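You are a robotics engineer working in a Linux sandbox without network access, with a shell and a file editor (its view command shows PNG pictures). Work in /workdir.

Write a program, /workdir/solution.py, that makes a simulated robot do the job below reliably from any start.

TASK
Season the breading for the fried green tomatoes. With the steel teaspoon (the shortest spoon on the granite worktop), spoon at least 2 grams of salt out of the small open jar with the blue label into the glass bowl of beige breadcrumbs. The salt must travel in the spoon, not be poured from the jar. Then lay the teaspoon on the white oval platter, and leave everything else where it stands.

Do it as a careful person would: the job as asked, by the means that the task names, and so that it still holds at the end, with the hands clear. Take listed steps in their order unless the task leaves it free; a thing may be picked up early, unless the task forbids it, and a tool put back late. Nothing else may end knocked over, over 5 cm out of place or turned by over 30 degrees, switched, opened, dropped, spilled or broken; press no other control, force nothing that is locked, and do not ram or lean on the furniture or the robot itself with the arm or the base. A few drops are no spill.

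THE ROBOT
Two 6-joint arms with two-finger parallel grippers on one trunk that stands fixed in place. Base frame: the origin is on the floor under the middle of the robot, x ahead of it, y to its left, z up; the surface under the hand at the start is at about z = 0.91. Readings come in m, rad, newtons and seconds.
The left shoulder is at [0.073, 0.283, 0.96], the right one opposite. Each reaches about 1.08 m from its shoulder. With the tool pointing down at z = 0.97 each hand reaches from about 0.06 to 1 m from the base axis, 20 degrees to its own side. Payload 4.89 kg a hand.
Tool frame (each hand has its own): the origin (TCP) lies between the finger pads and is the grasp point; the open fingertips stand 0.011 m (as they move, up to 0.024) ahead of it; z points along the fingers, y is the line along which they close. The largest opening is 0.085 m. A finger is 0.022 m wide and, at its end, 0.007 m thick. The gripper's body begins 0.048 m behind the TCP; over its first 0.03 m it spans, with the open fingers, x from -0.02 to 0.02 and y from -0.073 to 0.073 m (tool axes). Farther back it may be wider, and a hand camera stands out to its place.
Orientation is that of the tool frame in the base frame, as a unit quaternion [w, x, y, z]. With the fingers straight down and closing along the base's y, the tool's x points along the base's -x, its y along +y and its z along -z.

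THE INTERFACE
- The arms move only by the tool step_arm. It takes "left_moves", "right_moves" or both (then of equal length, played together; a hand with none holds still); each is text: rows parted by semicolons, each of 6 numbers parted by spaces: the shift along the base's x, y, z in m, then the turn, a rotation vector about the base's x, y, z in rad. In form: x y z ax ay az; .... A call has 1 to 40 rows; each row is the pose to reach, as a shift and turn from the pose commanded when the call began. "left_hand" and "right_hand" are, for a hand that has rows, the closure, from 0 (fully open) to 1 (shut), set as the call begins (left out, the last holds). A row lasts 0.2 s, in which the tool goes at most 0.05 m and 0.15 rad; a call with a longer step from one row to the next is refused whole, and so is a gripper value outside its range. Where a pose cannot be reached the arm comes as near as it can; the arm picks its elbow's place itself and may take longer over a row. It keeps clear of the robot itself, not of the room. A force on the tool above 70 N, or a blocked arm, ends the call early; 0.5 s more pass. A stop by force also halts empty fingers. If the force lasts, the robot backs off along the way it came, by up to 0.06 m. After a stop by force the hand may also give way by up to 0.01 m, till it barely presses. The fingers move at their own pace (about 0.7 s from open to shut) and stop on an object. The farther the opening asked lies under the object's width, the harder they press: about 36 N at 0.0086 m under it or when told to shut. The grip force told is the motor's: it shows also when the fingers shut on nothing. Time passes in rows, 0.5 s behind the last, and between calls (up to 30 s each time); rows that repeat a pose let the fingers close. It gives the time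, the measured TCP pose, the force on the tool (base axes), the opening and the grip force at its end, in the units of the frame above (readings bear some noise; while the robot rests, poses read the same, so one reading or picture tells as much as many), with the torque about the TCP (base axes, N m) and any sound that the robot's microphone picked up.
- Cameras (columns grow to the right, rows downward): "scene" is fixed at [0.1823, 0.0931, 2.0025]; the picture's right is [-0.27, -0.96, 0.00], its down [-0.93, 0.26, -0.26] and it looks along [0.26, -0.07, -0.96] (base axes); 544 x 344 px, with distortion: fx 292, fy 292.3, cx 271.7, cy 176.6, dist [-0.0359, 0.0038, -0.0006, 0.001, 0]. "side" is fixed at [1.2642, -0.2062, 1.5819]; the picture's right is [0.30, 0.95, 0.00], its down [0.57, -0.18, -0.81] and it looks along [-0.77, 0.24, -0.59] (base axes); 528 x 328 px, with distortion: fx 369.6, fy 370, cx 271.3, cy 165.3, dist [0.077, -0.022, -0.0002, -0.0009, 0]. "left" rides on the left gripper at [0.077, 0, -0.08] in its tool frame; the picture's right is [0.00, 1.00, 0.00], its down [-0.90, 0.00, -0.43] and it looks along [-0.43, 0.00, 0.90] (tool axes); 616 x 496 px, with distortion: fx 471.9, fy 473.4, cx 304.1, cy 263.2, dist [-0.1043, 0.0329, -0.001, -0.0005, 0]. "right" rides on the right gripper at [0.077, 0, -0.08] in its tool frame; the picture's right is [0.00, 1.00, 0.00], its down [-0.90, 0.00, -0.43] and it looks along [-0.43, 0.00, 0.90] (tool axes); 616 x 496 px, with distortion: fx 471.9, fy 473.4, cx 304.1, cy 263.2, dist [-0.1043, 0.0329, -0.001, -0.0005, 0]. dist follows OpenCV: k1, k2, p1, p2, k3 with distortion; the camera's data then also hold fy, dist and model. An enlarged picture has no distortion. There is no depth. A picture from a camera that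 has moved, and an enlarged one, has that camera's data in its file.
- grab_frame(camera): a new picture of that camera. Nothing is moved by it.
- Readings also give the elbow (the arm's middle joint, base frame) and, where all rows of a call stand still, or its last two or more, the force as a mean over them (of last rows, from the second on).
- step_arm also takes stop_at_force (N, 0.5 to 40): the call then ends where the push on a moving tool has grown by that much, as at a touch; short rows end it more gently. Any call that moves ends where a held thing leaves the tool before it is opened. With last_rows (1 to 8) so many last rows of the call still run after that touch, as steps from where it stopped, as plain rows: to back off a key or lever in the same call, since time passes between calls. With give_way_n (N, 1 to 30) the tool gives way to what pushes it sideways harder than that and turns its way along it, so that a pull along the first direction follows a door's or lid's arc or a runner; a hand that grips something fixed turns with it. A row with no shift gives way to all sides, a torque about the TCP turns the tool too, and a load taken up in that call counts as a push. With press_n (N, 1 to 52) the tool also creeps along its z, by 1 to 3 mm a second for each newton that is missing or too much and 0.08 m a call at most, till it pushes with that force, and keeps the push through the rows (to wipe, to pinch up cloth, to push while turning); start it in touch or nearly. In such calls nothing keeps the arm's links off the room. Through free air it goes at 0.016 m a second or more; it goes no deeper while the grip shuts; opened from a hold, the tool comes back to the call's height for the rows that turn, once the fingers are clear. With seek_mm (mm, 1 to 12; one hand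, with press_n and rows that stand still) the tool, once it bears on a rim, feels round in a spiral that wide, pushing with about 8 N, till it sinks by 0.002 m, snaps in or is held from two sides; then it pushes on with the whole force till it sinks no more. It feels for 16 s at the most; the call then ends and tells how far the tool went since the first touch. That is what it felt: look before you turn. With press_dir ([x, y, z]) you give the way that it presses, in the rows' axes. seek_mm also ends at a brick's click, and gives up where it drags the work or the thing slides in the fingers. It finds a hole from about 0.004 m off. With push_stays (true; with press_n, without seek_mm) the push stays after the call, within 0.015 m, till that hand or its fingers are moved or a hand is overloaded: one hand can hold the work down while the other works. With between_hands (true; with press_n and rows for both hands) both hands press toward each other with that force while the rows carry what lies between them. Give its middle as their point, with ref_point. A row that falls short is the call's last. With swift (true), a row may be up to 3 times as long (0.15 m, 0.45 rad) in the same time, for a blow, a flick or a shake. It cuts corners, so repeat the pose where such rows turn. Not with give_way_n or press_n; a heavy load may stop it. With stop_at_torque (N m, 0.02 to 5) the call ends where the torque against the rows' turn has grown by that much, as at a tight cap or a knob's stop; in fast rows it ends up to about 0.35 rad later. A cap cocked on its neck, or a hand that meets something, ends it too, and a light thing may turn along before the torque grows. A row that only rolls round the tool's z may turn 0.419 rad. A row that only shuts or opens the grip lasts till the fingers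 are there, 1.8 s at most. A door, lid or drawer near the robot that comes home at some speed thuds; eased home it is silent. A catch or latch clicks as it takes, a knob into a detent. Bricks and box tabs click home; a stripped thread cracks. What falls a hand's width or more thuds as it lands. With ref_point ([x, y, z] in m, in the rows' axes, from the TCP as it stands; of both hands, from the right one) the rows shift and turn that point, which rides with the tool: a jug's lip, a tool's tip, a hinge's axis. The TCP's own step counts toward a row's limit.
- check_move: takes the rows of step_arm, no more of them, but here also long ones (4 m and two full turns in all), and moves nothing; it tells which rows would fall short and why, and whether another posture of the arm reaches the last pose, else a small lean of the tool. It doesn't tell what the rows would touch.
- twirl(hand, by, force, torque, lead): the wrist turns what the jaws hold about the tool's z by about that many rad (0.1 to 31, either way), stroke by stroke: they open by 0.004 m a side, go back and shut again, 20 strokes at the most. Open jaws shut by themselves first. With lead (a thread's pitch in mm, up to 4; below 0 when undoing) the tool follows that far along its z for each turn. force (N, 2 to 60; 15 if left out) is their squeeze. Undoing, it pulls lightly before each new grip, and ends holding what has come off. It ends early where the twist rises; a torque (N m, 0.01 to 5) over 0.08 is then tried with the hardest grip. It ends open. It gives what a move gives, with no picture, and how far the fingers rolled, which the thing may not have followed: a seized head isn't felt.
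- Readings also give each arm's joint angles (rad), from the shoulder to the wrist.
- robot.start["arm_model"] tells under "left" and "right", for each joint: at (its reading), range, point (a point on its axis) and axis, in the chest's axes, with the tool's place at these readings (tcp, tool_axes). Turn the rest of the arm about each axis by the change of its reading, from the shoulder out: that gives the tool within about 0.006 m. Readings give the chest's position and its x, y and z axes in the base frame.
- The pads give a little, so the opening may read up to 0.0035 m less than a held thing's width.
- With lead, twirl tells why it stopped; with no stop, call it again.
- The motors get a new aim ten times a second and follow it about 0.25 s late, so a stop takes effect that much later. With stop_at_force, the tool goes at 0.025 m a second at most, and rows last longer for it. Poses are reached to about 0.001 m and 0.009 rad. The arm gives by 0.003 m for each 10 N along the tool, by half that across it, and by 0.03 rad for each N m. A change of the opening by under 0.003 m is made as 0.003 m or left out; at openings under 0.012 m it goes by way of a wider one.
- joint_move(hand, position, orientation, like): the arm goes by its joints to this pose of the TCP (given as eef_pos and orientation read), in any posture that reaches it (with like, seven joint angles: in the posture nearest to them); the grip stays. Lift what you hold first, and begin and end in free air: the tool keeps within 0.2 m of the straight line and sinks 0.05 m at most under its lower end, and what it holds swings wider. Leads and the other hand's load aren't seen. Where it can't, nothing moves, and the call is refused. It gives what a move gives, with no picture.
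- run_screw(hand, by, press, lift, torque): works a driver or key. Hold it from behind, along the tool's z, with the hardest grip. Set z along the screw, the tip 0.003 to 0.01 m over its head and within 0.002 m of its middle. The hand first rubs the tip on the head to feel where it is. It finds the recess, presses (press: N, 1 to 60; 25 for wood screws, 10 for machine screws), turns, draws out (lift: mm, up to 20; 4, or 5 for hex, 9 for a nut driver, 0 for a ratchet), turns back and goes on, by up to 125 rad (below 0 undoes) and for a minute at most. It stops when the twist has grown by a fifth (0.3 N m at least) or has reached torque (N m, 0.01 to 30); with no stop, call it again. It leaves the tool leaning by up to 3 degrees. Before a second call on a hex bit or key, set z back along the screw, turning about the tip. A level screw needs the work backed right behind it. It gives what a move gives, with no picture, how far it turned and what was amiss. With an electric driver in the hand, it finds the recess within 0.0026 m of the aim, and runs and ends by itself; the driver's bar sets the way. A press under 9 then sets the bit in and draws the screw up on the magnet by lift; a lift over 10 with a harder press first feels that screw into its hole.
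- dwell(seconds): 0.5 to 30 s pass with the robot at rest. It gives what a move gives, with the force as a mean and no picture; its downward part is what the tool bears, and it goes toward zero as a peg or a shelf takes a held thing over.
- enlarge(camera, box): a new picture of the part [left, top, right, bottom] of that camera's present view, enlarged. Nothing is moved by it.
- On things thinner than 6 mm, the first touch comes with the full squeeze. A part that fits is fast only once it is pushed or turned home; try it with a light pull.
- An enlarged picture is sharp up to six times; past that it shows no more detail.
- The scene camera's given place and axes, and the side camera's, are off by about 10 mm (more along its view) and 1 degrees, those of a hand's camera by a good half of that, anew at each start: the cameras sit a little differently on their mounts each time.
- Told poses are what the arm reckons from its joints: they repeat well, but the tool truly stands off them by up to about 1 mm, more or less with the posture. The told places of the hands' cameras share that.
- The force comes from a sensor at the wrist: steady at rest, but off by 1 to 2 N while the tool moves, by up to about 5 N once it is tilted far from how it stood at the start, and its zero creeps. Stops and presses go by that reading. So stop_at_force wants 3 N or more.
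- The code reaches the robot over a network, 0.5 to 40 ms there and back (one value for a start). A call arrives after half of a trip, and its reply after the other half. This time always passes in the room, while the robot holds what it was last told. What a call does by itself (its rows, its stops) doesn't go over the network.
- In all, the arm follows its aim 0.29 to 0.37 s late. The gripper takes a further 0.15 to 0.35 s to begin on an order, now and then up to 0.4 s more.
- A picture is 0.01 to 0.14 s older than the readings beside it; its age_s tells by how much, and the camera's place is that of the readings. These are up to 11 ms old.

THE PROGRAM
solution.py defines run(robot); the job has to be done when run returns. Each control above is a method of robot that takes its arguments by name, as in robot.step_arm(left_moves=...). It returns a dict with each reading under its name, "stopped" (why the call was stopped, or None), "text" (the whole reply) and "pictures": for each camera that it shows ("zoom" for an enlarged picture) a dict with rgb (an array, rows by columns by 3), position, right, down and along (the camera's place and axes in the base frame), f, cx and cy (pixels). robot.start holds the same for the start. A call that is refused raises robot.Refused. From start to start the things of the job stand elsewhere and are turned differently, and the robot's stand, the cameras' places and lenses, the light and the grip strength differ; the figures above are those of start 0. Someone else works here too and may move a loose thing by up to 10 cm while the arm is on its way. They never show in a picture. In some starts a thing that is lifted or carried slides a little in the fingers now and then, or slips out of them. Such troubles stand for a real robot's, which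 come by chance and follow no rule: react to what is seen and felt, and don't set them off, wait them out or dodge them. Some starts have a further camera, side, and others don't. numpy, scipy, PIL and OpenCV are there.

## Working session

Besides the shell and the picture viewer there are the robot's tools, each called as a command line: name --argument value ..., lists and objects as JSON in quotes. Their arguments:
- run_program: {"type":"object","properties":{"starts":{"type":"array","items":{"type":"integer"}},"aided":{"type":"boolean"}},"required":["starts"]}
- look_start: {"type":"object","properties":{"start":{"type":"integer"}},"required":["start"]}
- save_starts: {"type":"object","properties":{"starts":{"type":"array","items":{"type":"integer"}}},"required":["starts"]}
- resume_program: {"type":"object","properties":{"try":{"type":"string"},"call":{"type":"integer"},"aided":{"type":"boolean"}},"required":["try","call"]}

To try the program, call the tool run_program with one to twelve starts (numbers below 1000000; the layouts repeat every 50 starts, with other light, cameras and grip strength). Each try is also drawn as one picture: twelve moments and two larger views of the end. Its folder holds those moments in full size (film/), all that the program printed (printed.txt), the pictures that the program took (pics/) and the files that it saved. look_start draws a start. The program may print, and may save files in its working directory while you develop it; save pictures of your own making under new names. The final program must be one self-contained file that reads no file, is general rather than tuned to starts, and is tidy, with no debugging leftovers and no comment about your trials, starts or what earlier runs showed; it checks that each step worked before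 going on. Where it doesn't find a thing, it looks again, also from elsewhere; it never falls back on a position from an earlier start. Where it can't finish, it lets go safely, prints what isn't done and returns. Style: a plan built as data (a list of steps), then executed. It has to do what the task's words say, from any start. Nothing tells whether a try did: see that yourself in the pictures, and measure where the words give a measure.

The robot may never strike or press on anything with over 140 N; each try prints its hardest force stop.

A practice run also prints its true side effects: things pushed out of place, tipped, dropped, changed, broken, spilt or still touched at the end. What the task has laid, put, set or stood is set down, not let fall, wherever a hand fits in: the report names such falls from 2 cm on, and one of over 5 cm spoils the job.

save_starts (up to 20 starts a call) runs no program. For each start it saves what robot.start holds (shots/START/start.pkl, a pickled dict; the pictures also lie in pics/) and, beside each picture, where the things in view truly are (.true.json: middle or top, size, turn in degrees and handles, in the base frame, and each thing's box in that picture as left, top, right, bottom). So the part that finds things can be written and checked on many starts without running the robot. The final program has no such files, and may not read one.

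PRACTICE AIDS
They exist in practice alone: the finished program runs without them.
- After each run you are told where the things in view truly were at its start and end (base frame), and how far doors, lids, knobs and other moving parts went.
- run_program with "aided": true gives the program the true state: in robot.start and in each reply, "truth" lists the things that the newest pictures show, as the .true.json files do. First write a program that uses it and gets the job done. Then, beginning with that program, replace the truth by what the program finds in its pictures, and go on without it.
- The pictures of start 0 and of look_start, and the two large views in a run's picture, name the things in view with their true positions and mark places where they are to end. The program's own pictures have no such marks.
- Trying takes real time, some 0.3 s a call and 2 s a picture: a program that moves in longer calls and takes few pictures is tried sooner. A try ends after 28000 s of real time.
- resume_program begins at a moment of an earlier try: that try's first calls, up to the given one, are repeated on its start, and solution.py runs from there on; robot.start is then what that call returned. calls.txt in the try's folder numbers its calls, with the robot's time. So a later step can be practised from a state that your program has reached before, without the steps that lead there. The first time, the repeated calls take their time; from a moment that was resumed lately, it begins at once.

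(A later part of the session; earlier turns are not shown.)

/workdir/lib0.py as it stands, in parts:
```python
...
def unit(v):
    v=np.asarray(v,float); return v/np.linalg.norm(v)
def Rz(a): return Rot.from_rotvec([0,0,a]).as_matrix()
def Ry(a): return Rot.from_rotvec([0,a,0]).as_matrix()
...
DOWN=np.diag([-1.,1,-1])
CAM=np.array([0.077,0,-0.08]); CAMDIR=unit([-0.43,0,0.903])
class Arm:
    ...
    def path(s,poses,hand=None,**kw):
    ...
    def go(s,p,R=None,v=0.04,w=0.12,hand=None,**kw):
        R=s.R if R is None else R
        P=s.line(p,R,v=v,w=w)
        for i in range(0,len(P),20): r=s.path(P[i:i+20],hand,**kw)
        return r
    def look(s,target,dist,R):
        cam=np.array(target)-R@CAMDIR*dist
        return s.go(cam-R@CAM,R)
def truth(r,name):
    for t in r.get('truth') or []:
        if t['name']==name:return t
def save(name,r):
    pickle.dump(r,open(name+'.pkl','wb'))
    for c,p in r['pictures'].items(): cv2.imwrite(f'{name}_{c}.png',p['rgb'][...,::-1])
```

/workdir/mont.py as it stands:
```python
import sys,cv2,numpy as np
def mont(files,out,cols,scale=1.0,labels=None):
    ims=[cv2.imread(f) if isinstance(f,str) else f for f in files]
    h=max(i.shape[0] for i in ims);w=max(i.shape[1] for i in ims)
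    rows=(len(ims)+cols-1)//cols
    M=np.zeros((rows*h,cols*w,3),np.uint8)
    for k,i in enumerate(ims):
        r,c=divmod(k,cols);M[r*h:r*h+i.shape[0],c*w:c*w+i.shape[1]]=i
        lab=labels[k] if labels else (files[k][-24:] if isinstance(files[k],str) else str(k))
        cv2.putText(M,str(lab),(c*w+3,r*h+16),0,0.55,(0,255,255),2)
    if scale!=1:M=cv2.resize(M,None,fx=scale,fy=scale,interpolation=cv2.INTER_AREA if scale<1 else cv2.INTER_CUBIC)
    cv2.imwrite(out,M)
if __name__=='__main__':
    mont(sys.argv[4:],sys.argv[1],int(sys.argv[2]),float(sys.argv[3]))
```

```bash
cd /workdir; ls runs/003_start0 runs/003_start0/*/; cat runs/003_start0/calls.txt | cut -c1-200; head -c 1500 runs/003_start0/printed.txt; D=runs/003_start0; python3 mont.py v/a.png 3 1 $(find $D -name 'a_right.png') $(find $D -name 'az_*.png') $(find $D -name 'b_right.png') $(find $D -name 'c_right.png') $(find $D -name 'cz_*.png') $(find $D -name 'dz_*.png')
```

```text
runs/003_start0:
a.pkl
a_right.png
az.pkl
az_zoom.png
b.pkl
b_right.png
c.pkl
c_right.png
calls.txt
cz.pkl
cz_zoom.png
d.pkl
d_right.png
dz.pkl
dz_zoom.png
film
film.png
pics
printed.txt
solution.py

runs/003_start0/film/:
00_0s.png
01_0s.png
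02_0s.png
03_7s.png
04_7s.png
05_7s.png
06_7s.png
07_7s.png
08_7s.png
09_11s.png
10_11s.png
11_11s.png

runs/003_start0/pics/:
000_left.json
000_left.png
000_right.json
000_right.png
000_scene.json
000_scene.png
000_side.json
000_side.png
002_right.json
002_right.png
003_zoom.json
003_zoom.png
005_right.json
005_right.png
008_right.json
008_right.png
009_zoom.json
009_zoom.png
012_right.json
012_right.png
013_zoom.json
013_zoom.png
1 1.7 s step_arm
2 1.7 s grab_frame
3 1.8 s enlarge
4 3.4 s step_arm
5 3.5 s grab_frame
6 7.3 s step_arm
7 7.3 s grab_frame
8 7.4 s enlarge
9 8.7 s step_arm
10 10.8 s step_arm
11 10.8 s grab_frame
12 11.4 s enlarge
<class 'list'> [{'name': 'teaspoon', 'centre': [0.299, -0.152, 0.917], 'size': [0.14, 0.029, 0.014], 'yaw': -45.0, 'tilt': 0, 'foot_top_z': [0.91, 0.924], 'handles': [[0.285, -0.138, 0.917]]}, {'name': 'salt jar', 'centre': [0.372, 0.016, 0.942], 'size': [0.06, 0.06, 0.064], 'yaw': 170.0, 'tilt': 0, 'foot_top_z': 
[ 4.19209889e-04  0.00000000e+00 -9.99999912e-01]
t: 1.7
left_eef_pos: [0.4578, 0.3239, 1.2301]
left_orientation: [0.001, 0.0, 1.0, 0.0]
left_force: [-0.4, -0.1, 0.5]
left_torque: [0.02, -0.06, 0.0]
left_gripper_width: 0.0851
left_grip_force: 0.1
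left_joint angles: [-0.096, -0.222, 0.0, 1.541, 1.321, 1.571, -0.096]
left_elbow: [-0.0321, 0.4041, 1.375]
right_eef_pos: [0.4073, 0.0167, 1.0544]
right_orientation: [-0.222, 0.0, 0.975, -0.001]
right_force: [-1.0, 0.6, 0.4]
right_torque: [-0.08, -0.14, 0.1]
right_gripper_width: 0.0851
right_grip_force: 0.1
right_joint angles: [0.553, 0.319, 0.0, 1.388, 1.318, 1.342, 0.508]
right_elbow: [0.1699, -0.344, 1.364]
right joints allow a turn about the tool's z of: [2.443, -3.491]
chest position: [0.0001, -0.0, 0.9598]
chest axes: [[1.0, 0.0, 0.0], [0.0, 1.0, 0.0], [0.0, 0.0, 1.0]]
dict_keys(['stopped', 'text', 't', 'left_eef_pos', 'left_orientation', 'left_force', 'left_torque', 'left_gripper_width', 'left_grip_force', 'left_joint angles', 'left_elbow', 'right_eef_pos', 'right_orientation', 'right_force', 'right_torque', 'right_gripper_width', 'right_grip_force', 'right_joint angles', 'right_elbow', "right joints allow a turn abo
```

View /workdir/v/a.png

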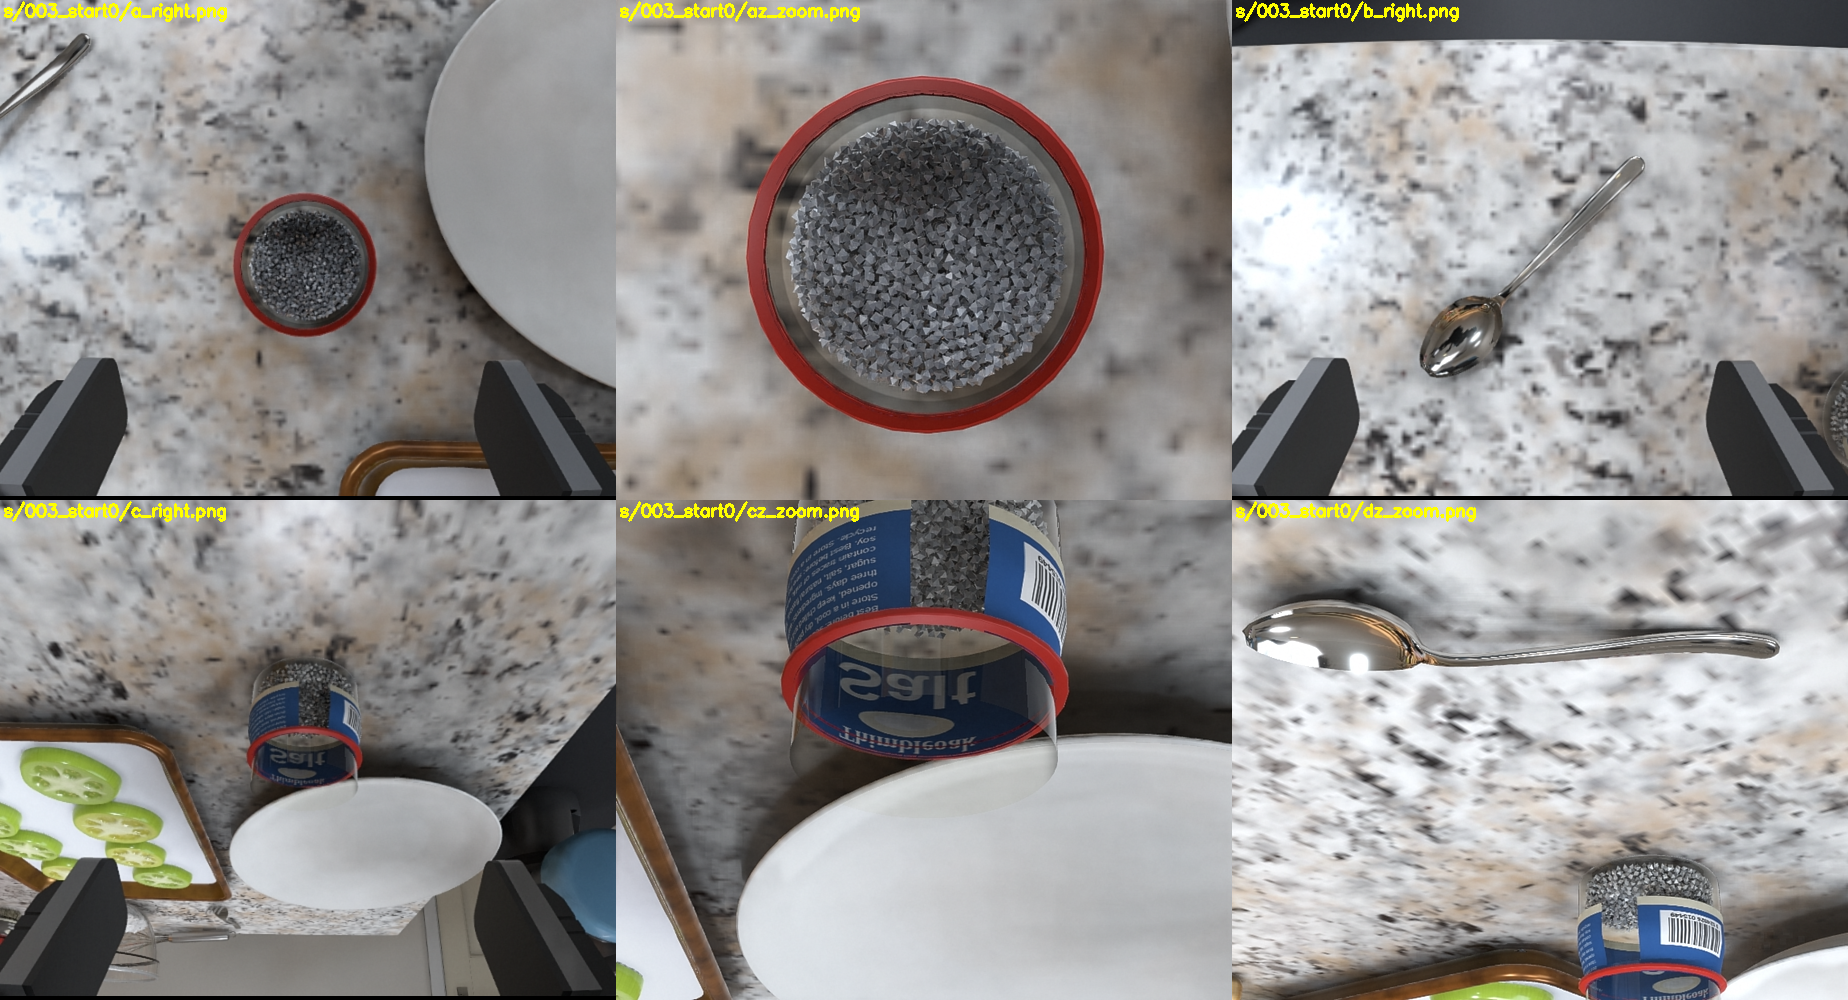

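View /workdir/runs/003_start0/film.png

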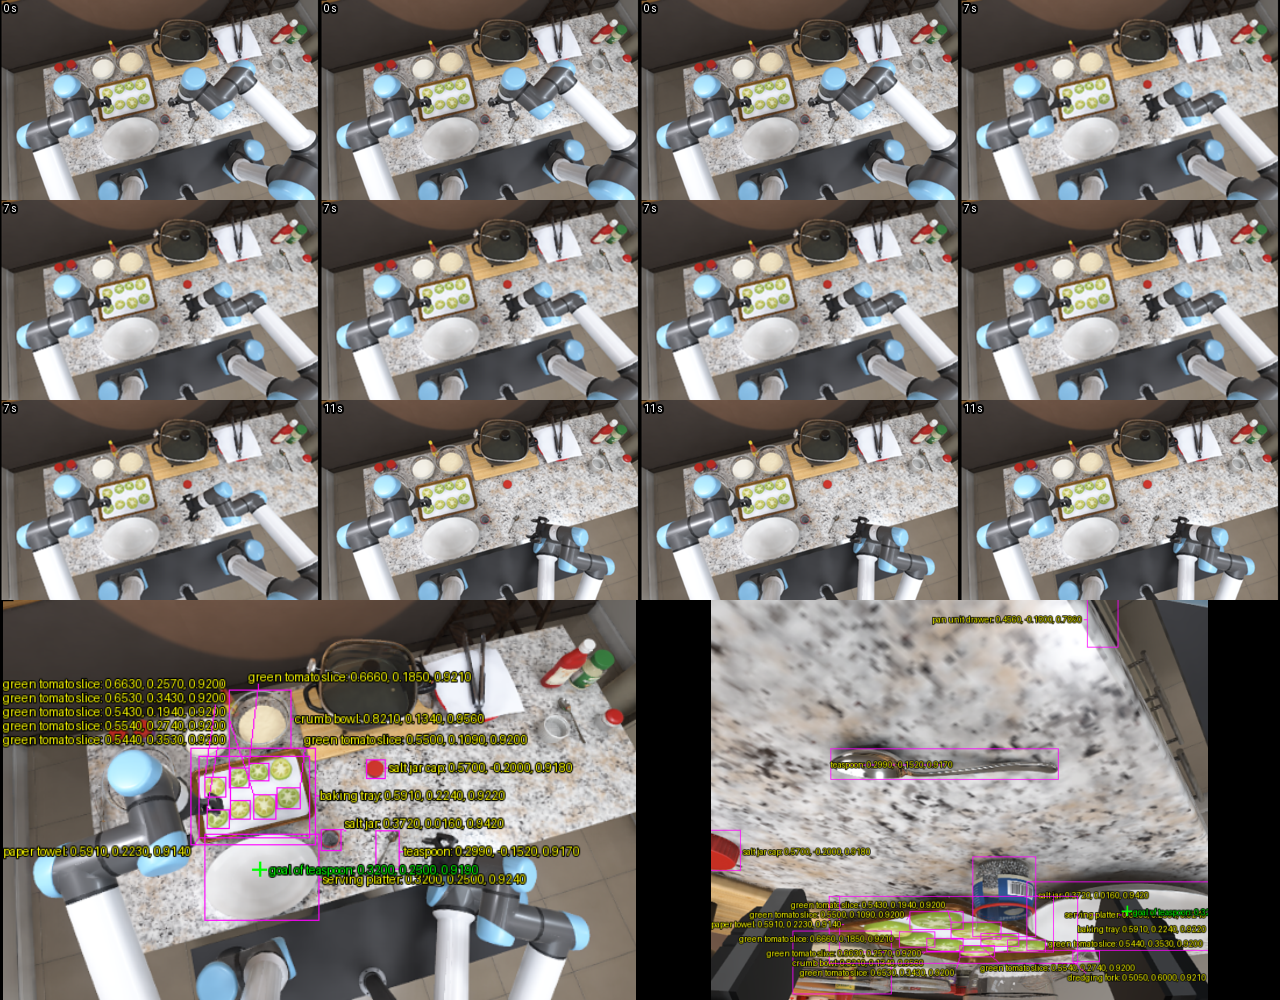

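```bash
cd /workdir; cat > kin0.py <<'E'
class Kin:
    def __init__(s,start,side):
        m=start['arm_model'][side]; k=[0,1,3,4,5,6]
        s.at=np.array(m['at'])[k]; s.rng=np.array(m['range'])[k]
        s.o=np.array(start['chest position'])
        s.pt=np.array(m['point'])[k]+s.o; s.ax=np.array([unit(m['axis'][i]) for i in k])
        s.tcp=np.array(m['tcp'])+s.o; s.R0=Rot.from_matrix(np.array(m['tool_axes']).T).as_matrix()
        s.K=[np.array([[0,-a[2],a[1]],[a[2],0,-a[0]],[-a[1],a[0],0]]) for a in s.ax]
    def fk(s,q):
        R=np.eye(3);t=np.zeros(3);P=[];A=[]
        for i in range(6):
            P.append(R@s.pt[i]+t);A.append(R@s.ax[i])
            d=q[i]-s.at[i];K=s.K[i]
            Ri=np.eye(3)+np.sin(d)*K+(1-np.cos(d))*K@K
            t=t+R@(s.pt[i]-Ri@s.pt[i]);R=R@Ri
        return R@s.tcp+t,R@s.R0,np.array(P),np.array(A)
    def ik(s,p,R,q):
        q=np.array(q,float)
        for it in range(40):
            pc,Rc,P,A=s.fk(q)
            e=np.r_[p-pc,Rot.from_matrix(R@Rc.T).as_rotvec()*0.3]
            if np.linalg.norm(e)<2e-4:return q
            J=np.vstack([np.cross(A,pc-P).T,A.T*0.3])
            dq=np.linalg.solve(J.T@J+1e-5*np.eye(6),J.T@e)
            q+=dq*min(1,0.3/np.abs(dq).max())
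        return None
def joints(r,side): return np.array(r[side+'_joint angles'])[[0,1,3,4,5,6]]
E
cat > t1.py <<'E'
exec(open('lib0.py').read());exec(open('kin0.py').read())
np.set_printoptions(precision=3,suppress=True)
st=pickle.load(open('shots/0/start.pkl','rb'))
K=Kin(st,'right')
for n in 'abcd':
    r=pickle.load(open(f'runs/003_start0/{n}.pkl','rb'))
    print(r.keys()); print(r['text'][:200])
    break
q=np.array([0.178, -0.323, 2.187, 1.991, 0.983, -1.353])
p,R,P,A=K.fk(q);print(p,Rot.from_matrix(R).as_quat(),P)
q=np.array([-0.476, -1.36, 2.475, 1.269, 0.984, -1.312])
p,R,P,A=K.fk(q);print(p,Rot.from_matrix(R).as_quat(),P)
for n in ['az','cz','dz','b']:
    r=pickle.load(open(f'runs/003_start0/{n}.pkl','rb'))
    for c,p in r['pictures'].items():print(n,c,{a:(b if a!='rgb' else b.shape) for a,b in p.items()})
print([t for t in r['truth'] if t['name'] in('salt jar','teaspoon')])
E
python3 t1.py
```

```text
dict_keys(['stopped', 'text', 'taken', 'truth', 'pictures'])
taken
[ 0.372 -0.091  1.062] [-0.675  0.676  0.207  0.211] [[ 0.06  -0.42   0.96 ]
 [ 0.036 -0.284  0.96 ]
 [-0.074 -0.437  1.363]
 [ 0.295 -0.371  1.249]
 [ 0.273 -0.246  1.249]
 [ 0.371 -0.172  1.18 ]]
[ 0.242 -0.212  1.037] [-0.408  0.863  0.123  0.271] [[ 0.06  -0.42   0.96 ]
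 [ 0.123 -0.297  0.96 ]
 [-0.306 -0.223  1.049]
 [ 0.007 -0.385  1.221]
 [ 0.065 -0.272  1.221]
 [ 0.19  -0.274  1.154]]
az zoom {'position': array([0.374, 0.016, 1.16 ]), 'right': array([-0.   ,  1.   , -0.001]), 'down': array([ 1.   ,  0.   , -0.004]), 'along': array([-0.004, -0.001, -1.   ]), 'f': 1173.7, 'cx': 308.0, 'cy': 250.5, 'age_s': 0.131, 'rgb': (500, 616, 3)}
cz zoom {'position': array([ 0.373, -0.2  ,  1.085]), 'right': array([-1.   ,  0.004, -0.003]), 'down': array([-0.001,  0.502,  0.865]), 'along': array([ 0.005,  0.865, -0.502]), 'f': 1172.6, 'cx': 308.0, 'cy': 199.9, 'age_s': 0.111, 'rgb': (500, 616, 3)}
dz zoom {'position': array([ 0.172, -0.296,  1.058]), 'right': array([-0.768,  0.64 , -0.013]), 'down': array([0.309, 0.389, 0.868]), 'along': array([ 0.56 ,  0.663, -0.497]), 'f': 893.0, 'cx': 307.9, 'cy': 250.3, 'age_s': 0.136, 'rgb': (500, 616, 3)}
b right {'position': array([ 0.3  , -0.152,  1.136]), 'right': array([0.002, 1.   , 0.002]), 'down': array([ 1.   , -0.002, -0.001]), 'along': array([-0.001,  0.002, -1.   ]), 'f': 471.9, 'cx': 304.1, 'cy': 263.2, 'fy': 473.4, 'dist': array([-0.104,  0.033, -0.001, -0.001,  0.   ]), 'model': 'radial', 'age_s': 0.116, 'rgb': (496, 616, 3)}
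[{'name': 'teaspoon', 'centre': [0.299, -0.152, 0.917], 'size': [0.14, 0.029, 0.014], 'yaw': -45.0, 'tilt': 0, 'foot_top_z': [0.91, 0.924], 'handles': [[0.285, -0.138, 0.917]]}, {'name': 'salt jar', 'centre': [0.372, 0.016, 0.942], 'size': [0.06, 0.06, 0.064], 'yaw': 170.0, 'tilt': 0, 'foot_top_z': [0.91, 0.974]}]
```

```bash
cd /workdir; cat > exp2.py <<'E'
def run(robot):
    A=Arm(robot,'right');K=Kin(robot.start,'right')
    def chk(target,dist,R):
        p=np.array(target)-R@CAMDIR*dist-R@CAM
        q=K.ik(p,R,joints(A.last,'right'));print(p,q)
        assert q is not None and q[1]>-0.95
    jar=np.array(truth(robot.start,'salt jar')['centre']); sp=np.array(truth(robot.start,'teaspoon')['centre'])
    yaw=np.radians(truth(robot.start,'teaspoon')['yaw'])
    Rv=Rz(yaw+np.pi/2)@Ry(0.444)@DOWN
    chk(sp,0.2,Rv);A.look(sp,0.2,Rv)
    save('sptop',robot.enlarge(camera='right',box=[104,163,504,363]))
    save('sptopA',robot.enlarge(camera='right',box=[114,183,314,343]))
    save('sptopB',robot.enlarge(camera='right',box=[294,183,494,343]))
    R=Rz(yaw+np.pi/2)@Ry(0.444-np.pi/2+0.22)@DOWN
    A.go(A.p+[0.03,-0.03,0.03],R)
    chk(sp,0.2,R);A.look(sp,0.2,R)
    save('spside',robot.enlarge(camera='right',box=[104,163,504,363]))
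    save('spsideA',robot.enlarge(camera='right',box=[114,183,314,343]))
    save('spsideB',robot.enlarge(camera='right',box=[294,183,494,343]))
    R=Rz(np.pi/2)@Ry(0.444-np.pi/2+0.06)@DOWN
    chk(jar+[0,0,0.005],0.2,R);A.look(jar+[0,0,0.005],0.2,R)
    save('jside',robot.enlarge(camera='right',box=[184,163,424,363]))
    A.go(A.p+[0,0,0.1])
    R=Rz(np.pi/2)@Ry(0.444-0.45)@DOWN
    chk(jar,0.2,R);A.look(jar,0.2,R)
    save('jobl',robot.enlarge(camera='right',box=[184,163,424,363]))
    R=Rz(np.pi/2)@Ry(0.444)@DOWN
    A.look(jar,0.2,R)
    save('jtop',robot.enlarge(camera='right',box=[184,163,424,363]))
E
cat lib0.py kin0.py exp2.py > solution.py
```

```text
(no output)
```

run_program --starts '[9]' --aided true

```text
start 9: the program ran to its end; ended at 15 s after 16 calls; force stops 0; side effects: none; picture: runs/004_start9/film.png
truly, at the start (base frame, m): teaspoon middle [0.297, -0.046, 0.917], turned -5.0 degrees; salt jar middle [0.465, 0.009, 0.942], turned 7.0 degrees; crumb bowl middle [0.821, 0.184, 0.956], turned -90.0 degrees; serving platter middle [0.29, 0.25, 0.924], turned 86.0 degrees; salt jar cap middle [0.57, -0.15, 0.918], turned -90.0 degrees; green tomato slice middle [0.543, 0.244, 0.92], turned 145.0 degrees; green tomato slice middle [0.554, 0.324, 0.92], turned -168.0 degrees; green tomato slice middle [0.544, 0.403, 0.92], turned -121.0 degrees; baking tray middle [0.591, 0.274, 0.922], turned -92.0 degrees; green tomato slice middle [0.55, 0.159, 0.92], turned 98.0 degrees; paper towel middle [0.591, 0.273, 0.914], its own corners [[0.484, 0.452, 0.915], [0.474, 0.1, 0.914], [0.698, 0.094, 0.914], [0.708, 0.446, 0.914]], 100% lying open; glass lid middle [0.82, -0.187, 1.093], turned -109.0 degrees; green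 tomato slice middle [0.663, 0.307, 0.92], turned 4.0 degrees; green tomato slice middle [0.653, 0.393, 0.92], turned 51.0 degrees; green tomato slice middle [0.666, 0.235, 0.921], turned -43.0 degrees; green tomato slice middle [0.656, 0.16, 0.92], turned -90.0 degrees
truly, at the end (base frame, m): teaspoon middle [0.297, -0.046, 0.917], turned -5.0 degrees; salt jar middle [0.465, 0.009, 0.942], turned 7.0 degrees; crumb bowl middle [0.821, 0.184, 0.956], turned -90.0 degrees; serving platter middle [0.29, 0.25, 0.924], turned 86.0 degrees; green tomato slice middle [0.55, 0.159, 0.92], turned 98.0 degrees; green tomato slice middle [0.543, 0.244, 0.92], turned 145.0 degrees; salt jar cap middle [0.57, -0.15, 0.918], turned -90.0 degrees; green tomato slice middle [0.656, 0.16, 0.92], turned -90.0 degrees; paper towel middle [0.591, 0.273, 0.914], its own corners [[0.484, 0.452, 0.915], [0.474, 0.1, 0.914], [0.698, 0.094, 0.914], [0.708, 0.446, 0.914]], 100% lying open; baking tray middle [0.591, 0.274, 0.922], turned -92.0 degrees; green tomato slice middle [0.666, 0.235, 0.921], turned -43.0 degrees; green tomato slice middle [0.554, 0.324, 0.92], turned -168.0 degrees; green tomato slice middle [0.544, 0.403, 0.92], turned -121.0 degrees; green tomato slice middle [0.663, 0.307, 0.92], turned 4.0 degrees; green tomato slice middle [0.653, 0.393, 0.92], turned 51.0 degrees; bamboo board middle [0.795, -0.193, 0.919], turned -90.0 degrees
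[ 0.30005794 -0.01104763  1.01168099] [ 0.88086784  0.19987117  1.65470367  1.48104041  1.81671135 -0.55600785]
[ 0.28961423 -0.13041969  0.97190242] [-0.16925467 -0.66726838  2.66513712  1.89358439  0.66824125 -1.70340683]
[ 0.465      -0.08340672  0.9877002 ] [-0.02354103  0.05471309  2.29551091  2.30758278  0.5044585  -1.61955097]
[ 4.65000000e-01 -5.89983320e-04  1.04251637e+00] [ 0.56855309  0.20188149  1.6059339   1.81107068  1.56565182 -1.00210987]
```

```bash
cd /workdir; D=runs/004_start9; python3 mont.py v/a.png 3 1 $D/{sptopA,sptopB,jtop,spsideA,spsideB,jside,sptop,spside,jobl}_zoom.png; python3 -c "
import pickle,numpy as np
for n in 'sptopA,sptopB,jtop,spsideA,spsideB,jside,sptop,spside,jobl'.split(','):
    p=pickle.load(open(f'$D/{n}.pkl','rb'))['pictures']['zoom'];print(n,{a:(b if a!='rgb' else b.shape) for a,b in p.items()})
"
```

```text
sptopA {'position': array([ 0.2957, -0.0456,  1.1165]), 'right': array([-0.9966,  0.083 , -0.    ]), 'down': array([ 0.083 ,  0.9966, -0.001 ]), 'along': array([ 0.   , -0.001, -1.   ]), 'f': 1426.5, 'cx': 585.8, 'cy': 250.4, 'age_s': 0.041, 'rgb': (500, 616, 3)}
sptopB {'position': array([ 0.2958, -0.0456,  1.1165]), 'right': array([-0.9966,  0.0833, -0.    ]), 'down': array([ 8.330e-02,  9.966e-01, -8.000e-04]), 'along': array([-1.e-04, -7.e-04, -1.e+00]), 'f': 1425.2, 'cx': 30.5, 'cy': 250.4, 'age_s': 0.024, 'rgb': (500, 616, 3)}
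jtop {'position': array([0.4641, 0.0091, 1.1417]), 'right': array([-1.0e+00, -3.2e-03, -6.0e-04]), 'down': array([-0.0032,  1.    , -0.0011]), 'along': array([ 6.0e-04, -1.1e-03, -1.0e+00]), 'f': 1171.0, 'cx': 308.0, 'cy': 250.4, 'age_s': 0.021, 'rgb': (500, 616, 3)}
spsideA {'position': array([ 0.2787, -0.2407,  0.9597]), 'right': array([-9.962e-01,  8.740e-02,  3.000e-04]), 'down': array([0.019 , 0.2131, 0.9769]), 'along': array([ 0.0853,  0.9731, -0.214 ]), 'f': 1426.5, 'cx': 585.8, 'cy': 250.4, 'age_s': 0.033, 'rgb': (500, 616, 3)}
spsideB {'position': array([ 0.2787, -0.2409,  0.9599]), 'right': array([-9.962e-01,  8.710e-02,  7.000e-04]), 'down': array([0.0194, 0.2141, 0.9766]), 'along': array([ 0.085 ,  0.9729, -0.215 ]), 'f': 1425.2, 'cx': 30.5, 'cy': 250.4, 'age_s': 0.049, 'rgb': (500, 616, 3)}
jside {'position': array([ 0.4639, -0.1909,  0.9586]), 'right': array([-1.    , -0.0029, -0.0024]), 'down': array([-0.0026,  0.0636,  0.998 ]), 'along': array([-0.0028,  0.998 , -0.0636]), 'f': 1171.0, 'cx': 308.0, 'cy': 250.4, 'age_s': 0.033, 'rgb': (500, 616, 3)}
sptop {'position': array([ 0.2957, -0.0456,  1.1165]), 'right': array([-9.966e-01,  8.270e-02, -1.000e-04]), 'down': array([ 0.0827,  0.9966, -0.0012]), 'along': array([ 0.    , -0.0012, -1.    ]), 'f': 709.9, 'cx': 307.8, 'cy': 250.2, 'age_s': 0.025, 'rgb': (500, 616, 3)}
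spside {'position': array([ 0.2786, -0.2407,  0.9596]), 'right': array([-9.962e-01,  8.770e-02, -1.000e-04]), 'down': array([0.0186, 0.2124, 0.977 ]), 'along': array([ 0.0857,  0.9732, -0.2132]), 'f': 709.9, 'cx': 307.8, 'cy': 250.2, 'age_s': 0.026, 'rgb': (500, 616, 3)}
jobl {'position': array([ 0.464 , -0.0775,  1.122 ]), 'right': array([-1.0e+00, -3.5e-03,  1.0e-04]), 'down': array([-0.0031,  0.8994,  0.437 ]), 'along': array([-0.0016,  0.437 , -0.8994]), 'f': 1171.0, 'cx': 308.0, 'cy': 250.4, 'age_s': 0.038, 'rgb': (500, 616, 3)}
```

View /workdir/v/a.png

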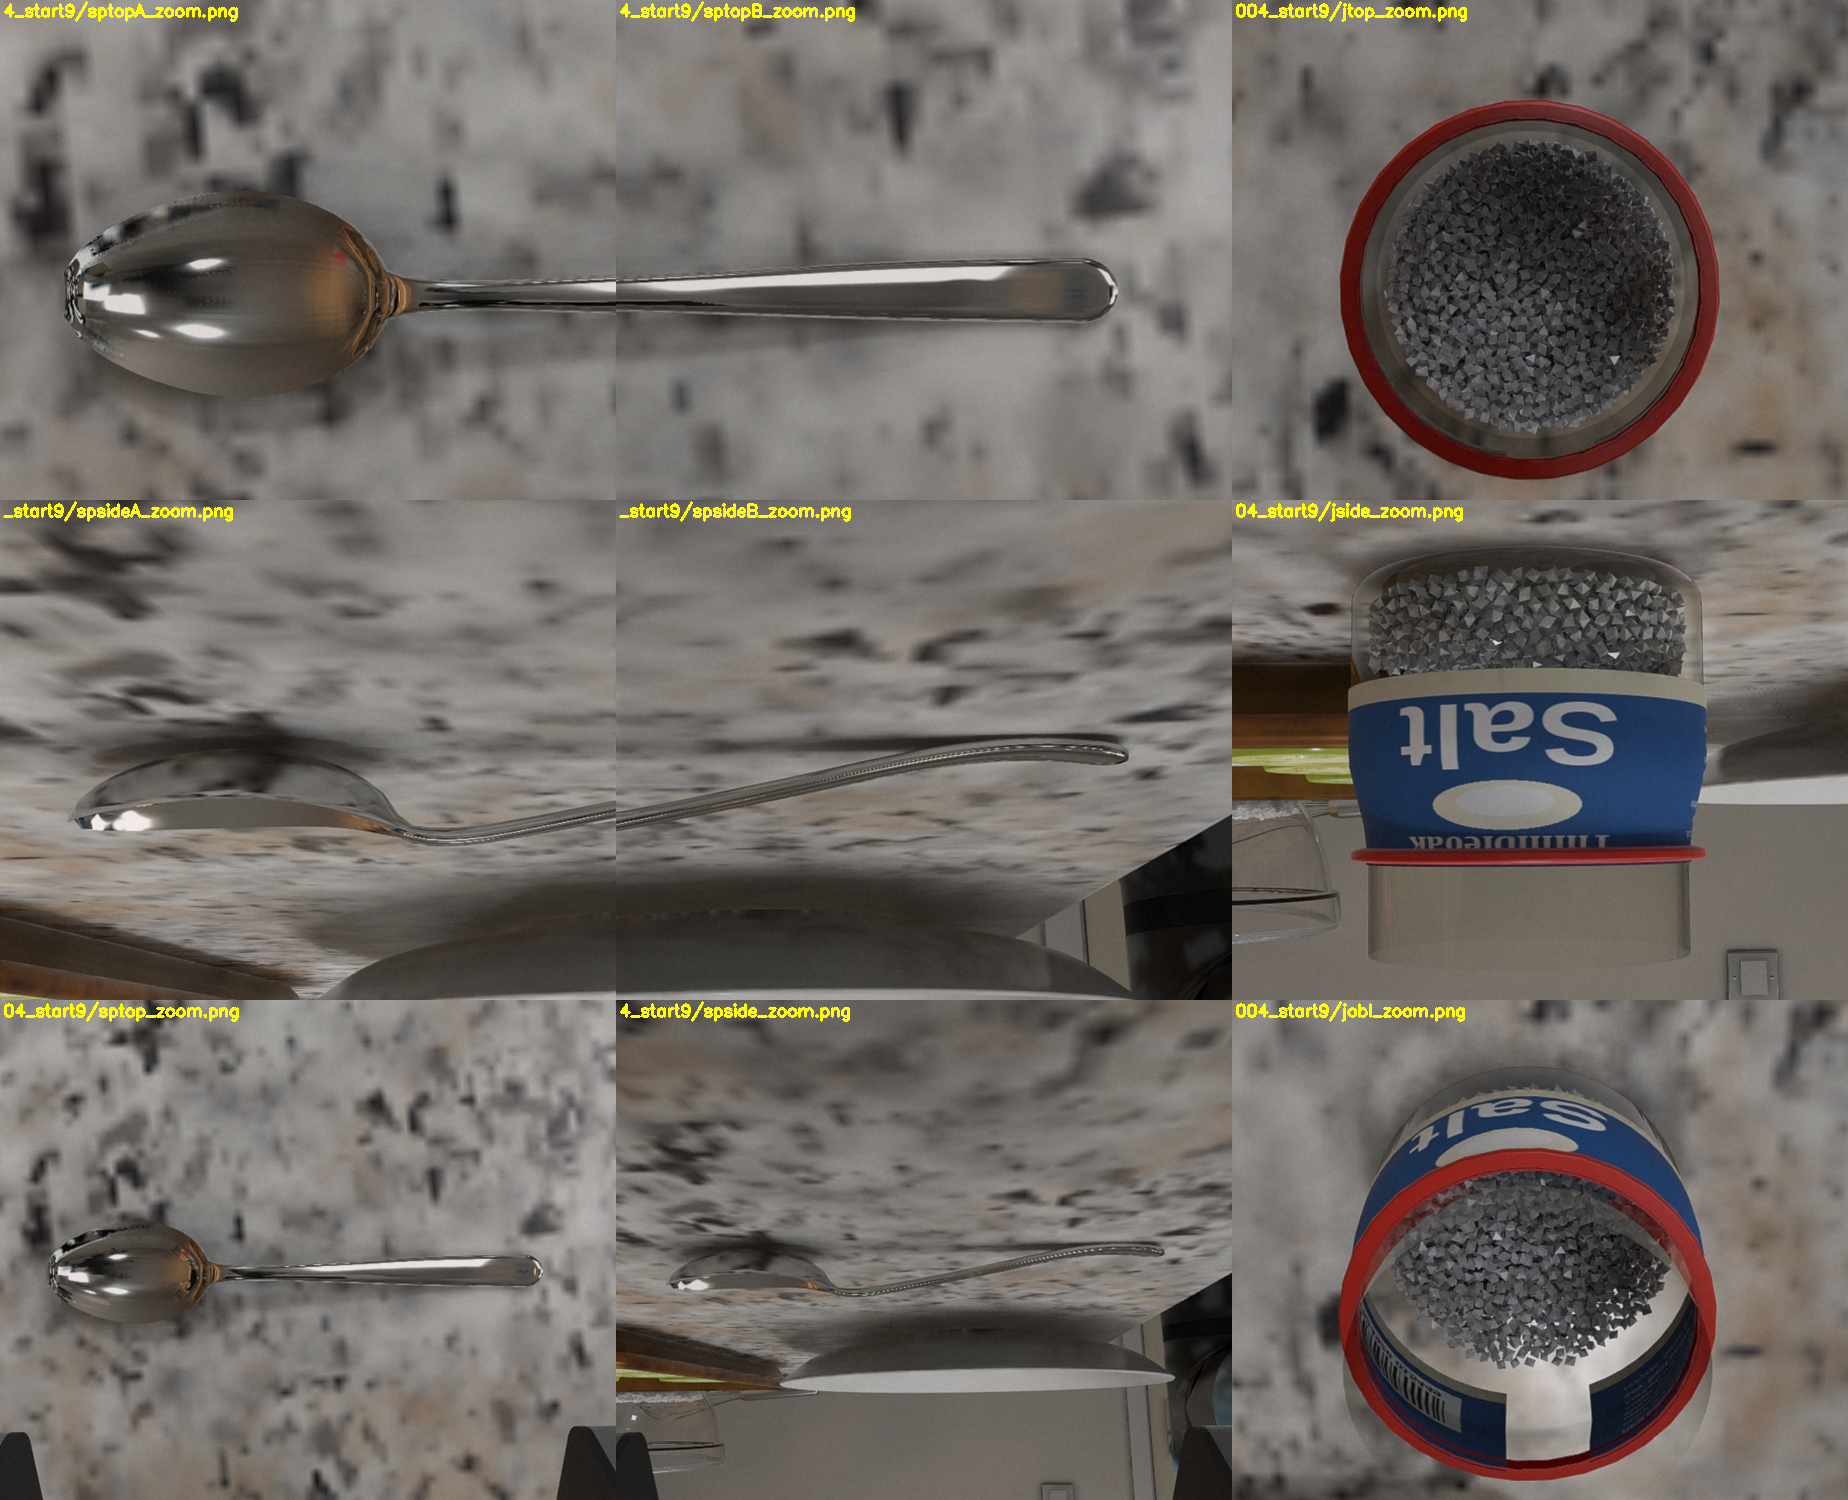

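```bash
cd /workdir; cat > t2.py <<'E'
exec(open('lib0.py').read())
from mont import mont
def proj(c,P):
    d=P-c['position'];z=d@c['along'];x=d@c['right']/z;y=d@c['down']/z
    if 'dist' in c:
        k1,k2,p1,p2,k3=c['dist'];r=x*x+y*y;g=1+k1*r+k2*r*r
        x,y=x*g+2*p1*x*y+p2*(r+2*x*x),y*g+p1*(r+2*y*y)+2*p2*x*y
    return np.stack([c['f']*x+c['cx'],c.get('fy',c['f'])*y+c['cy']],-1)
def rect(c,o,ex,ey,w,h,res):
    u,v=np.meshgrid(np.arange(int(w/res))*res,np.arange(int(h/res))*res)
    m=proj(c,o+u[...,None]*ex+v[...,None]*ey).astype(np.float32)
    return cv2.remap(c['rgb'][...,::-1].copy(),m[...,0],m[...,1],cv2.INTER_CUBIC)
def grid(im,step):
    im=np.clip(im*1.4,0,255).astype(np.uint8)
    o=im.copy()
    o[::step]=(0,255,0);o[:,::step]=(0,255,0)
    return cv2.addWeighted(im,0.7,o,0.3,0)
if __name__=='__main__':
    L=lambda n:pickle.load(open(f'runs/004_start9/{n}.pkl','rb'))['pictures']['zoom']
    d=np.array([np.cos(np.radians(-5)),np.sin(np.radians(-5)),0]);c=np.array([0.297,-0.046,0.91]);l=np.cross([0,0,1],d)
    o=c+d*0.08+[0,0,0.03]
    a=np.maximum(*[rect(L(n),o,-d,np.array([0,0,-1.]),0.16,0.04,1e-4) for n in('spsideA','spsideB')])
    o=c+d*0.08+l*0.03+[0,0,0.008]
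    b=np.maximum(*[rect(L(n),o,-d,-l,0.16,0.05,1e-4) for n in('sptopA','sptopB')])
    cv2.imwrite('v/a.png',np.vstack([grid(a,50),grid(b,50)]))
E
python3 t2.py
```

```text
(no output)
```

View /workdir/v/a.png

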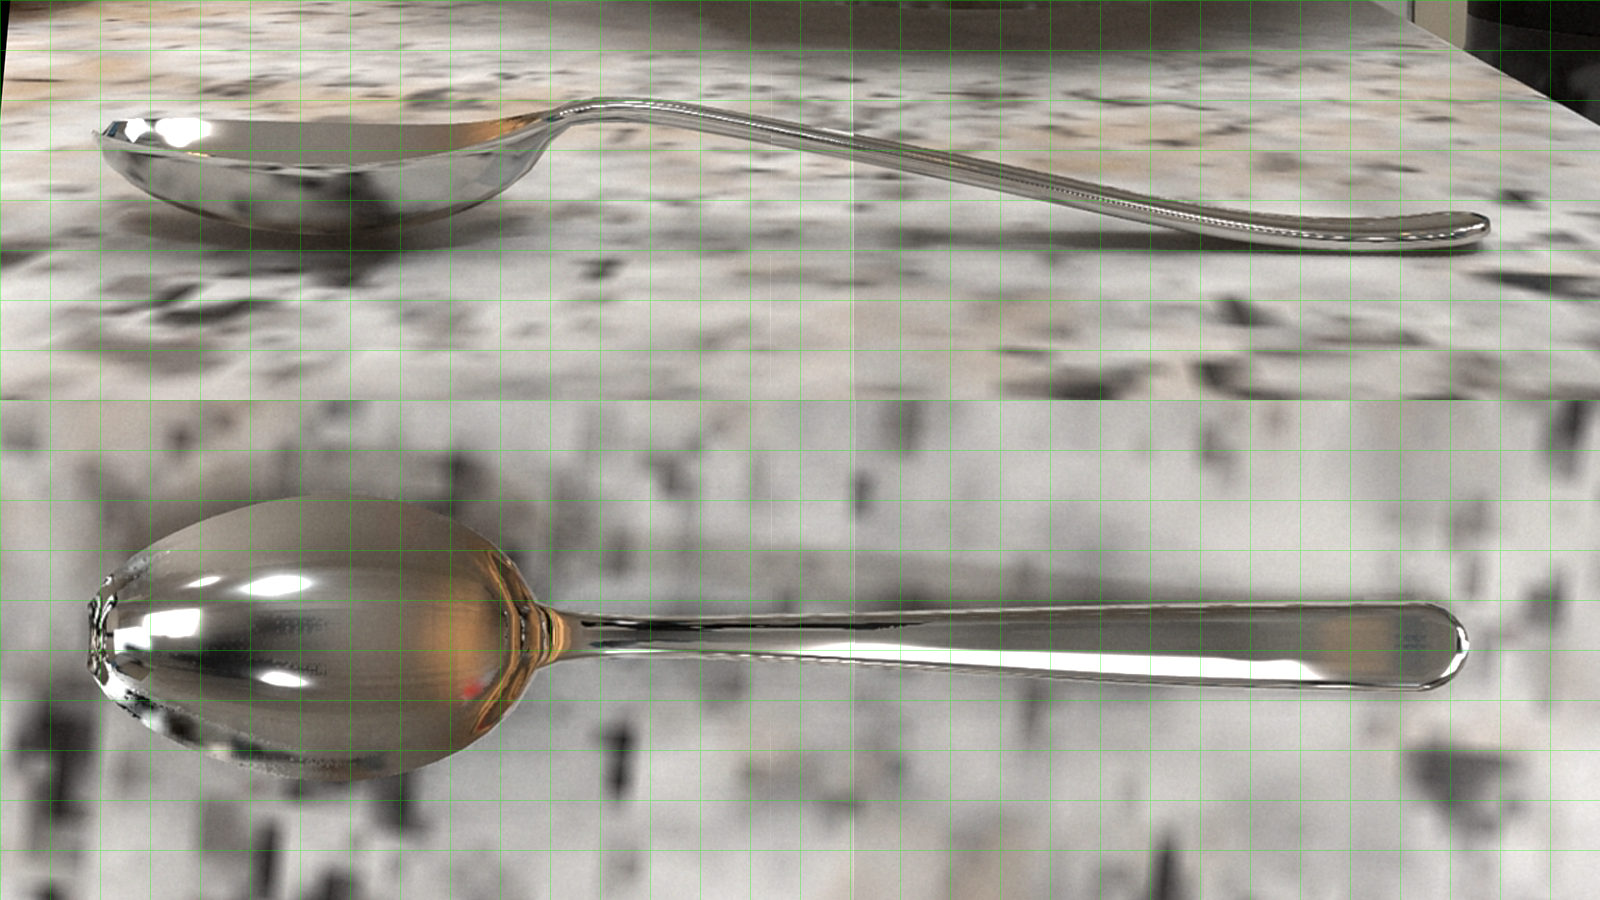

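```bash
cd /workdir; cat > geo0.py <<'E'
# spoon: s from tip, half width, top z, bottom z (mm)
PROF=np.array([[0,3,9.8,9.0],[2,6.3,9.7,6.5],[6,9,9.6,4.2],[11,11.7,9.6,2.2],[16,13.3,9.7,.9],[21,14.2,9.8,.1],[26,14.4,9.9,0],[31,13.8,10,.7],[36,12,10.2,2.4],[41,8.6,10.6,5.2],[44,4.8,11.2,8.5],[47,2.6,12.6,10.6],[52,2.1,13.9,11.7],[60,2.2,13.3,11.0],[70,2.5,11.5,9.1],[80,2.9,9.3,6.9],[90,3.4,7.2,4.8],[100,3.8,5.1,2.7],[110,4.1,3.5,1.1],[120,4.3,2.5,.1],[130,4.4,2.5,0],[137,3.8,3.1,.7],[140,1,3.2,1.6]])/1000
def cloud():
    s=np.linspace(0,0.14,141)
    w,t,b=[np.interp(s,PROF[:,0],PROF[:,i]) for i in(1,2,3)]
    P=[]
    for k in np.linspace(-1,1,9):
        P.append(np.c_[-s,k*w,b+(t-b)*np.where(s<0.046,k*k,0)-0.0096])
    return np.vstack(P)   # origin at tip, x heading, z up
def clear(u,z,th,Rin=0.0255,H=0.064,Rout=0.0275):
    P=cloud()@Ry(th).T+[u,0,z]
    r=np.hypot(P[:,0],P[:,1])
    d=np.hypot(np.maximum(np.maximum(Rin-r,r-Rout),0),np.maximum(P[:,2]-H,0))
    front=P[:,0]>0
    back=d[~front].min()
    if ((r>Rin)&(P[:,2]<H)&~front).any():back=-1
    fr=d[front].min() if front.any() else 1
    if ((r>Rin)&(P[:,2]<H)&front).any():fr=-1
    return fr,back,P[:,2].min()
def flattest(z,m):
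    for th in np.radians(np.arange(0,80,0.5)):
        for u in np.arange(0.026,0.0,-0.00025):
            f,b,_=clear(u,z,th)
            if f>=m:break
        if b>=m:return u,th
E
cat > t3.py <<'E'
exec(open('lib0.py').read());exec(open('geo0.py').read())
for m in (0.001,0.002):
  for z in [0.006,0.01,0.015,0.02,0.025,0.03,0.035,0.04,0.05,0.06,0.07,0.075]:
    u,th=flattest(z,m);print(m,z,round(u,4),np.degrees(th).round(1),clear(u,z,th)[2].round(4))
for th in (90,80,75,70,65,60):
  for z in (0.025,0.006):
    for u in np.arange(-0.02,0.025,0.0005):
        if clear(u,z,np.radians(th))[1]>0.002:print(th,z,round(u,4));break
E
python3 t3.py
```

```text
0.001 0.006 0.024 52.0 0.0056
0.001 0.01 0.024 49.5 0.0095
0.001 0.015 0.024 46.0 0.0143
0.001 0.02 0.024 42.5 0.0191
0.001 0.025 0.024 38.5 0.0238
0.001 0.03 0.024 34.5 0.0286
0.001 0.035 0.024 30.0 0.0333
0.001 0.04 0.024 25.5 0.0377
0.001 0.05 0.0242 15.0 0.0457
0.001 0.06 0.0242 6.5 0.0529
0.001 0.07 0.026 2.0 0.0612
0.001 0.075 0.026 0.0 0.0654
0.002 0.006 0.023 53.5 0.0056
0.002 0.01 0.023 51.0 0.0096
0.002 0.015 0.023 47.5 0.0144
0.002 0.02 0.023 44.0 0.0192
0.002 0.025 0.023 40.0 0.0239
0.002 0.03 0.023 36.0 0.0287
0.002 0.035 0.023 31.5 0.0334
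0.002 0.04 0.023 26.5 0.0378
0.002 0.05 0.0232 16.5 0.046
0.002 0.06 0.0232 6.5 0.0529
0.002 0.07 0.026 2.0 0.0612
0.002 0.075 0.026 0.0 0.0654
90 0.025 -0.0135
90 0.006 -0.0135
80 0.025 -0.009
80 0.006 -0.009
75 0.025 -0.0065
75 0.006 -0.0065
70 0.025 -0.004
70 0.006 -0.003
65 0.025 -0.0015
65 0.006 0.0035
60 0.025 0.001
60 0.006 0.011
```

```bash
cd /workdir; cat > exp3.py <<'E'
TILT=np.radians(30); SC=0.092
# tool pose in spoon frame (origin tip rim, x heading)
RG=Ry(-TILT)@np.diag([1.,-1,-1])
PG=np.array([-SC,0,0.0006-0.0096])-RG@np.array([-0.011,0,0.024])
def tool(tip,Rs): return np.array(tip)+Rs@PG, Rs@RG
def show(n,r):
    print(n,{k:r[k] for k in('t','stopped','right_eef_pos','right_force','right_torque','right_gripper_width','right_grip_force')})
def snap(robot,n):
    r=robot.enlarge(camera='right',box=[184,0,424,200]);save(n,r)
    print(n,[t for t in r['truth'] if t['name'] in('teaspoon','salt jar','crumb bowl') or 'salt' in t['name'] and 'cap' not in t['name']])
def run(robot):
    A=Arm(robot,'right');L=Arm(robot,'left');K=Kin(robot.start,'right')
    L.go([0.4,0.6,1.25])
    jar=np.array(truth(robot.start,'salt jar')['centre']); sp=np.array(truth(robot.start,'teaspoon')['centre'])
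    yaw=np.radians(truth(robot.start,'teaspoon')['yaw'])
    Rs=Rz(yaw); tip=sp+Rs@[0.07,0,0];tip[2]=0.91+0.0096
    p,R=tool(tip,Rs)
    print(p,R,K.ik(p,R,joints(A.last,'right')))
    A.go(A.p+[0,0,0.0],Rz(np.pi/2)@DOWN)
    A.go(p+[0,0,0.1],R,hand=0.7);show('above',A.last);print(joints(A.last,'right'))
    A.go(p+[0,0,0.008],R);show('near',A.last)
    r=A.go(p-[0,0,0.004],R,v=0.001,stop_at_force=4);show('touch',r);print(r['text'][-300:],p)
    A.go(A.p+[0,0,0.001]);show('up',A.last)
    save('pre',robot.grab_frame(camera='right'))
    A.path([(A.p,A.R)]*5,hand=1);show('shut',A.last)
    save('shut',robot.grab_frame(camera='right'))
    A.go(A.p+[0,0,0.1],v=0.02);show('lift',A.last)
    save('lift',robot.grab_frame(camera='right'));snap(robot,'s0')
    H=Rz(np.radians(45))
    def pose(u,z,th): return tool(np.r_[jar[:2],0.91]+H@[u,0,z],H@Ry(np.radians(th)))
    def seg(keys,v=0.003,w=0.04):
        P=[]
        for a,b in zip(keys,keys[1:]):
            a=np.array(a);b=np.array(b);n=int(np.ceil(max(np.linalg.norm((b-a)[:2])/v,np.radians(abs(b-a)[2])/w,1)))
            P+=[pose(*(a+(b-a)*k/n)) for k in range(1,n+1)]
        return A.path(P)
    A.go(*pose(0,0.1,0))
    show('over',seg([(0,0.1,0),(-0.003,0.075,75)],0.02,0.1));print(joints(A.last,'right'));snap(robot,'s1')
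    show('in',seg([(-0.003,0.075,75),(-0.003,0.028,75)],0.008));snap(robot,'s2')
    show('plunge',seg([(-0.003,0.028,75),(-0.002,0.008,73)]));snap(robot,'s3')
    show('sweep',seg([(-0.002,0.008,73),(0.01,0.007,62),(0.022,0.008,53)]));snap(robot,'s4')
    show('rise',seg([(0.022,0.008,53),(0.0225,0.02,44),(0.0225,0.03,36)]));snap(robot,'s5')
    show('rise',seg([(0.0225,0.03,36),(0.0225,0.04,26.5),(0.0225,0.05,17),(0.0225,0.06,8),(0.0225,0.08,0)]));snap(robot,'s6')
    print(A.last['text'])
E
cat lib0.py kin0.py exp3.py > solution.py
```

```text
(no output)
```

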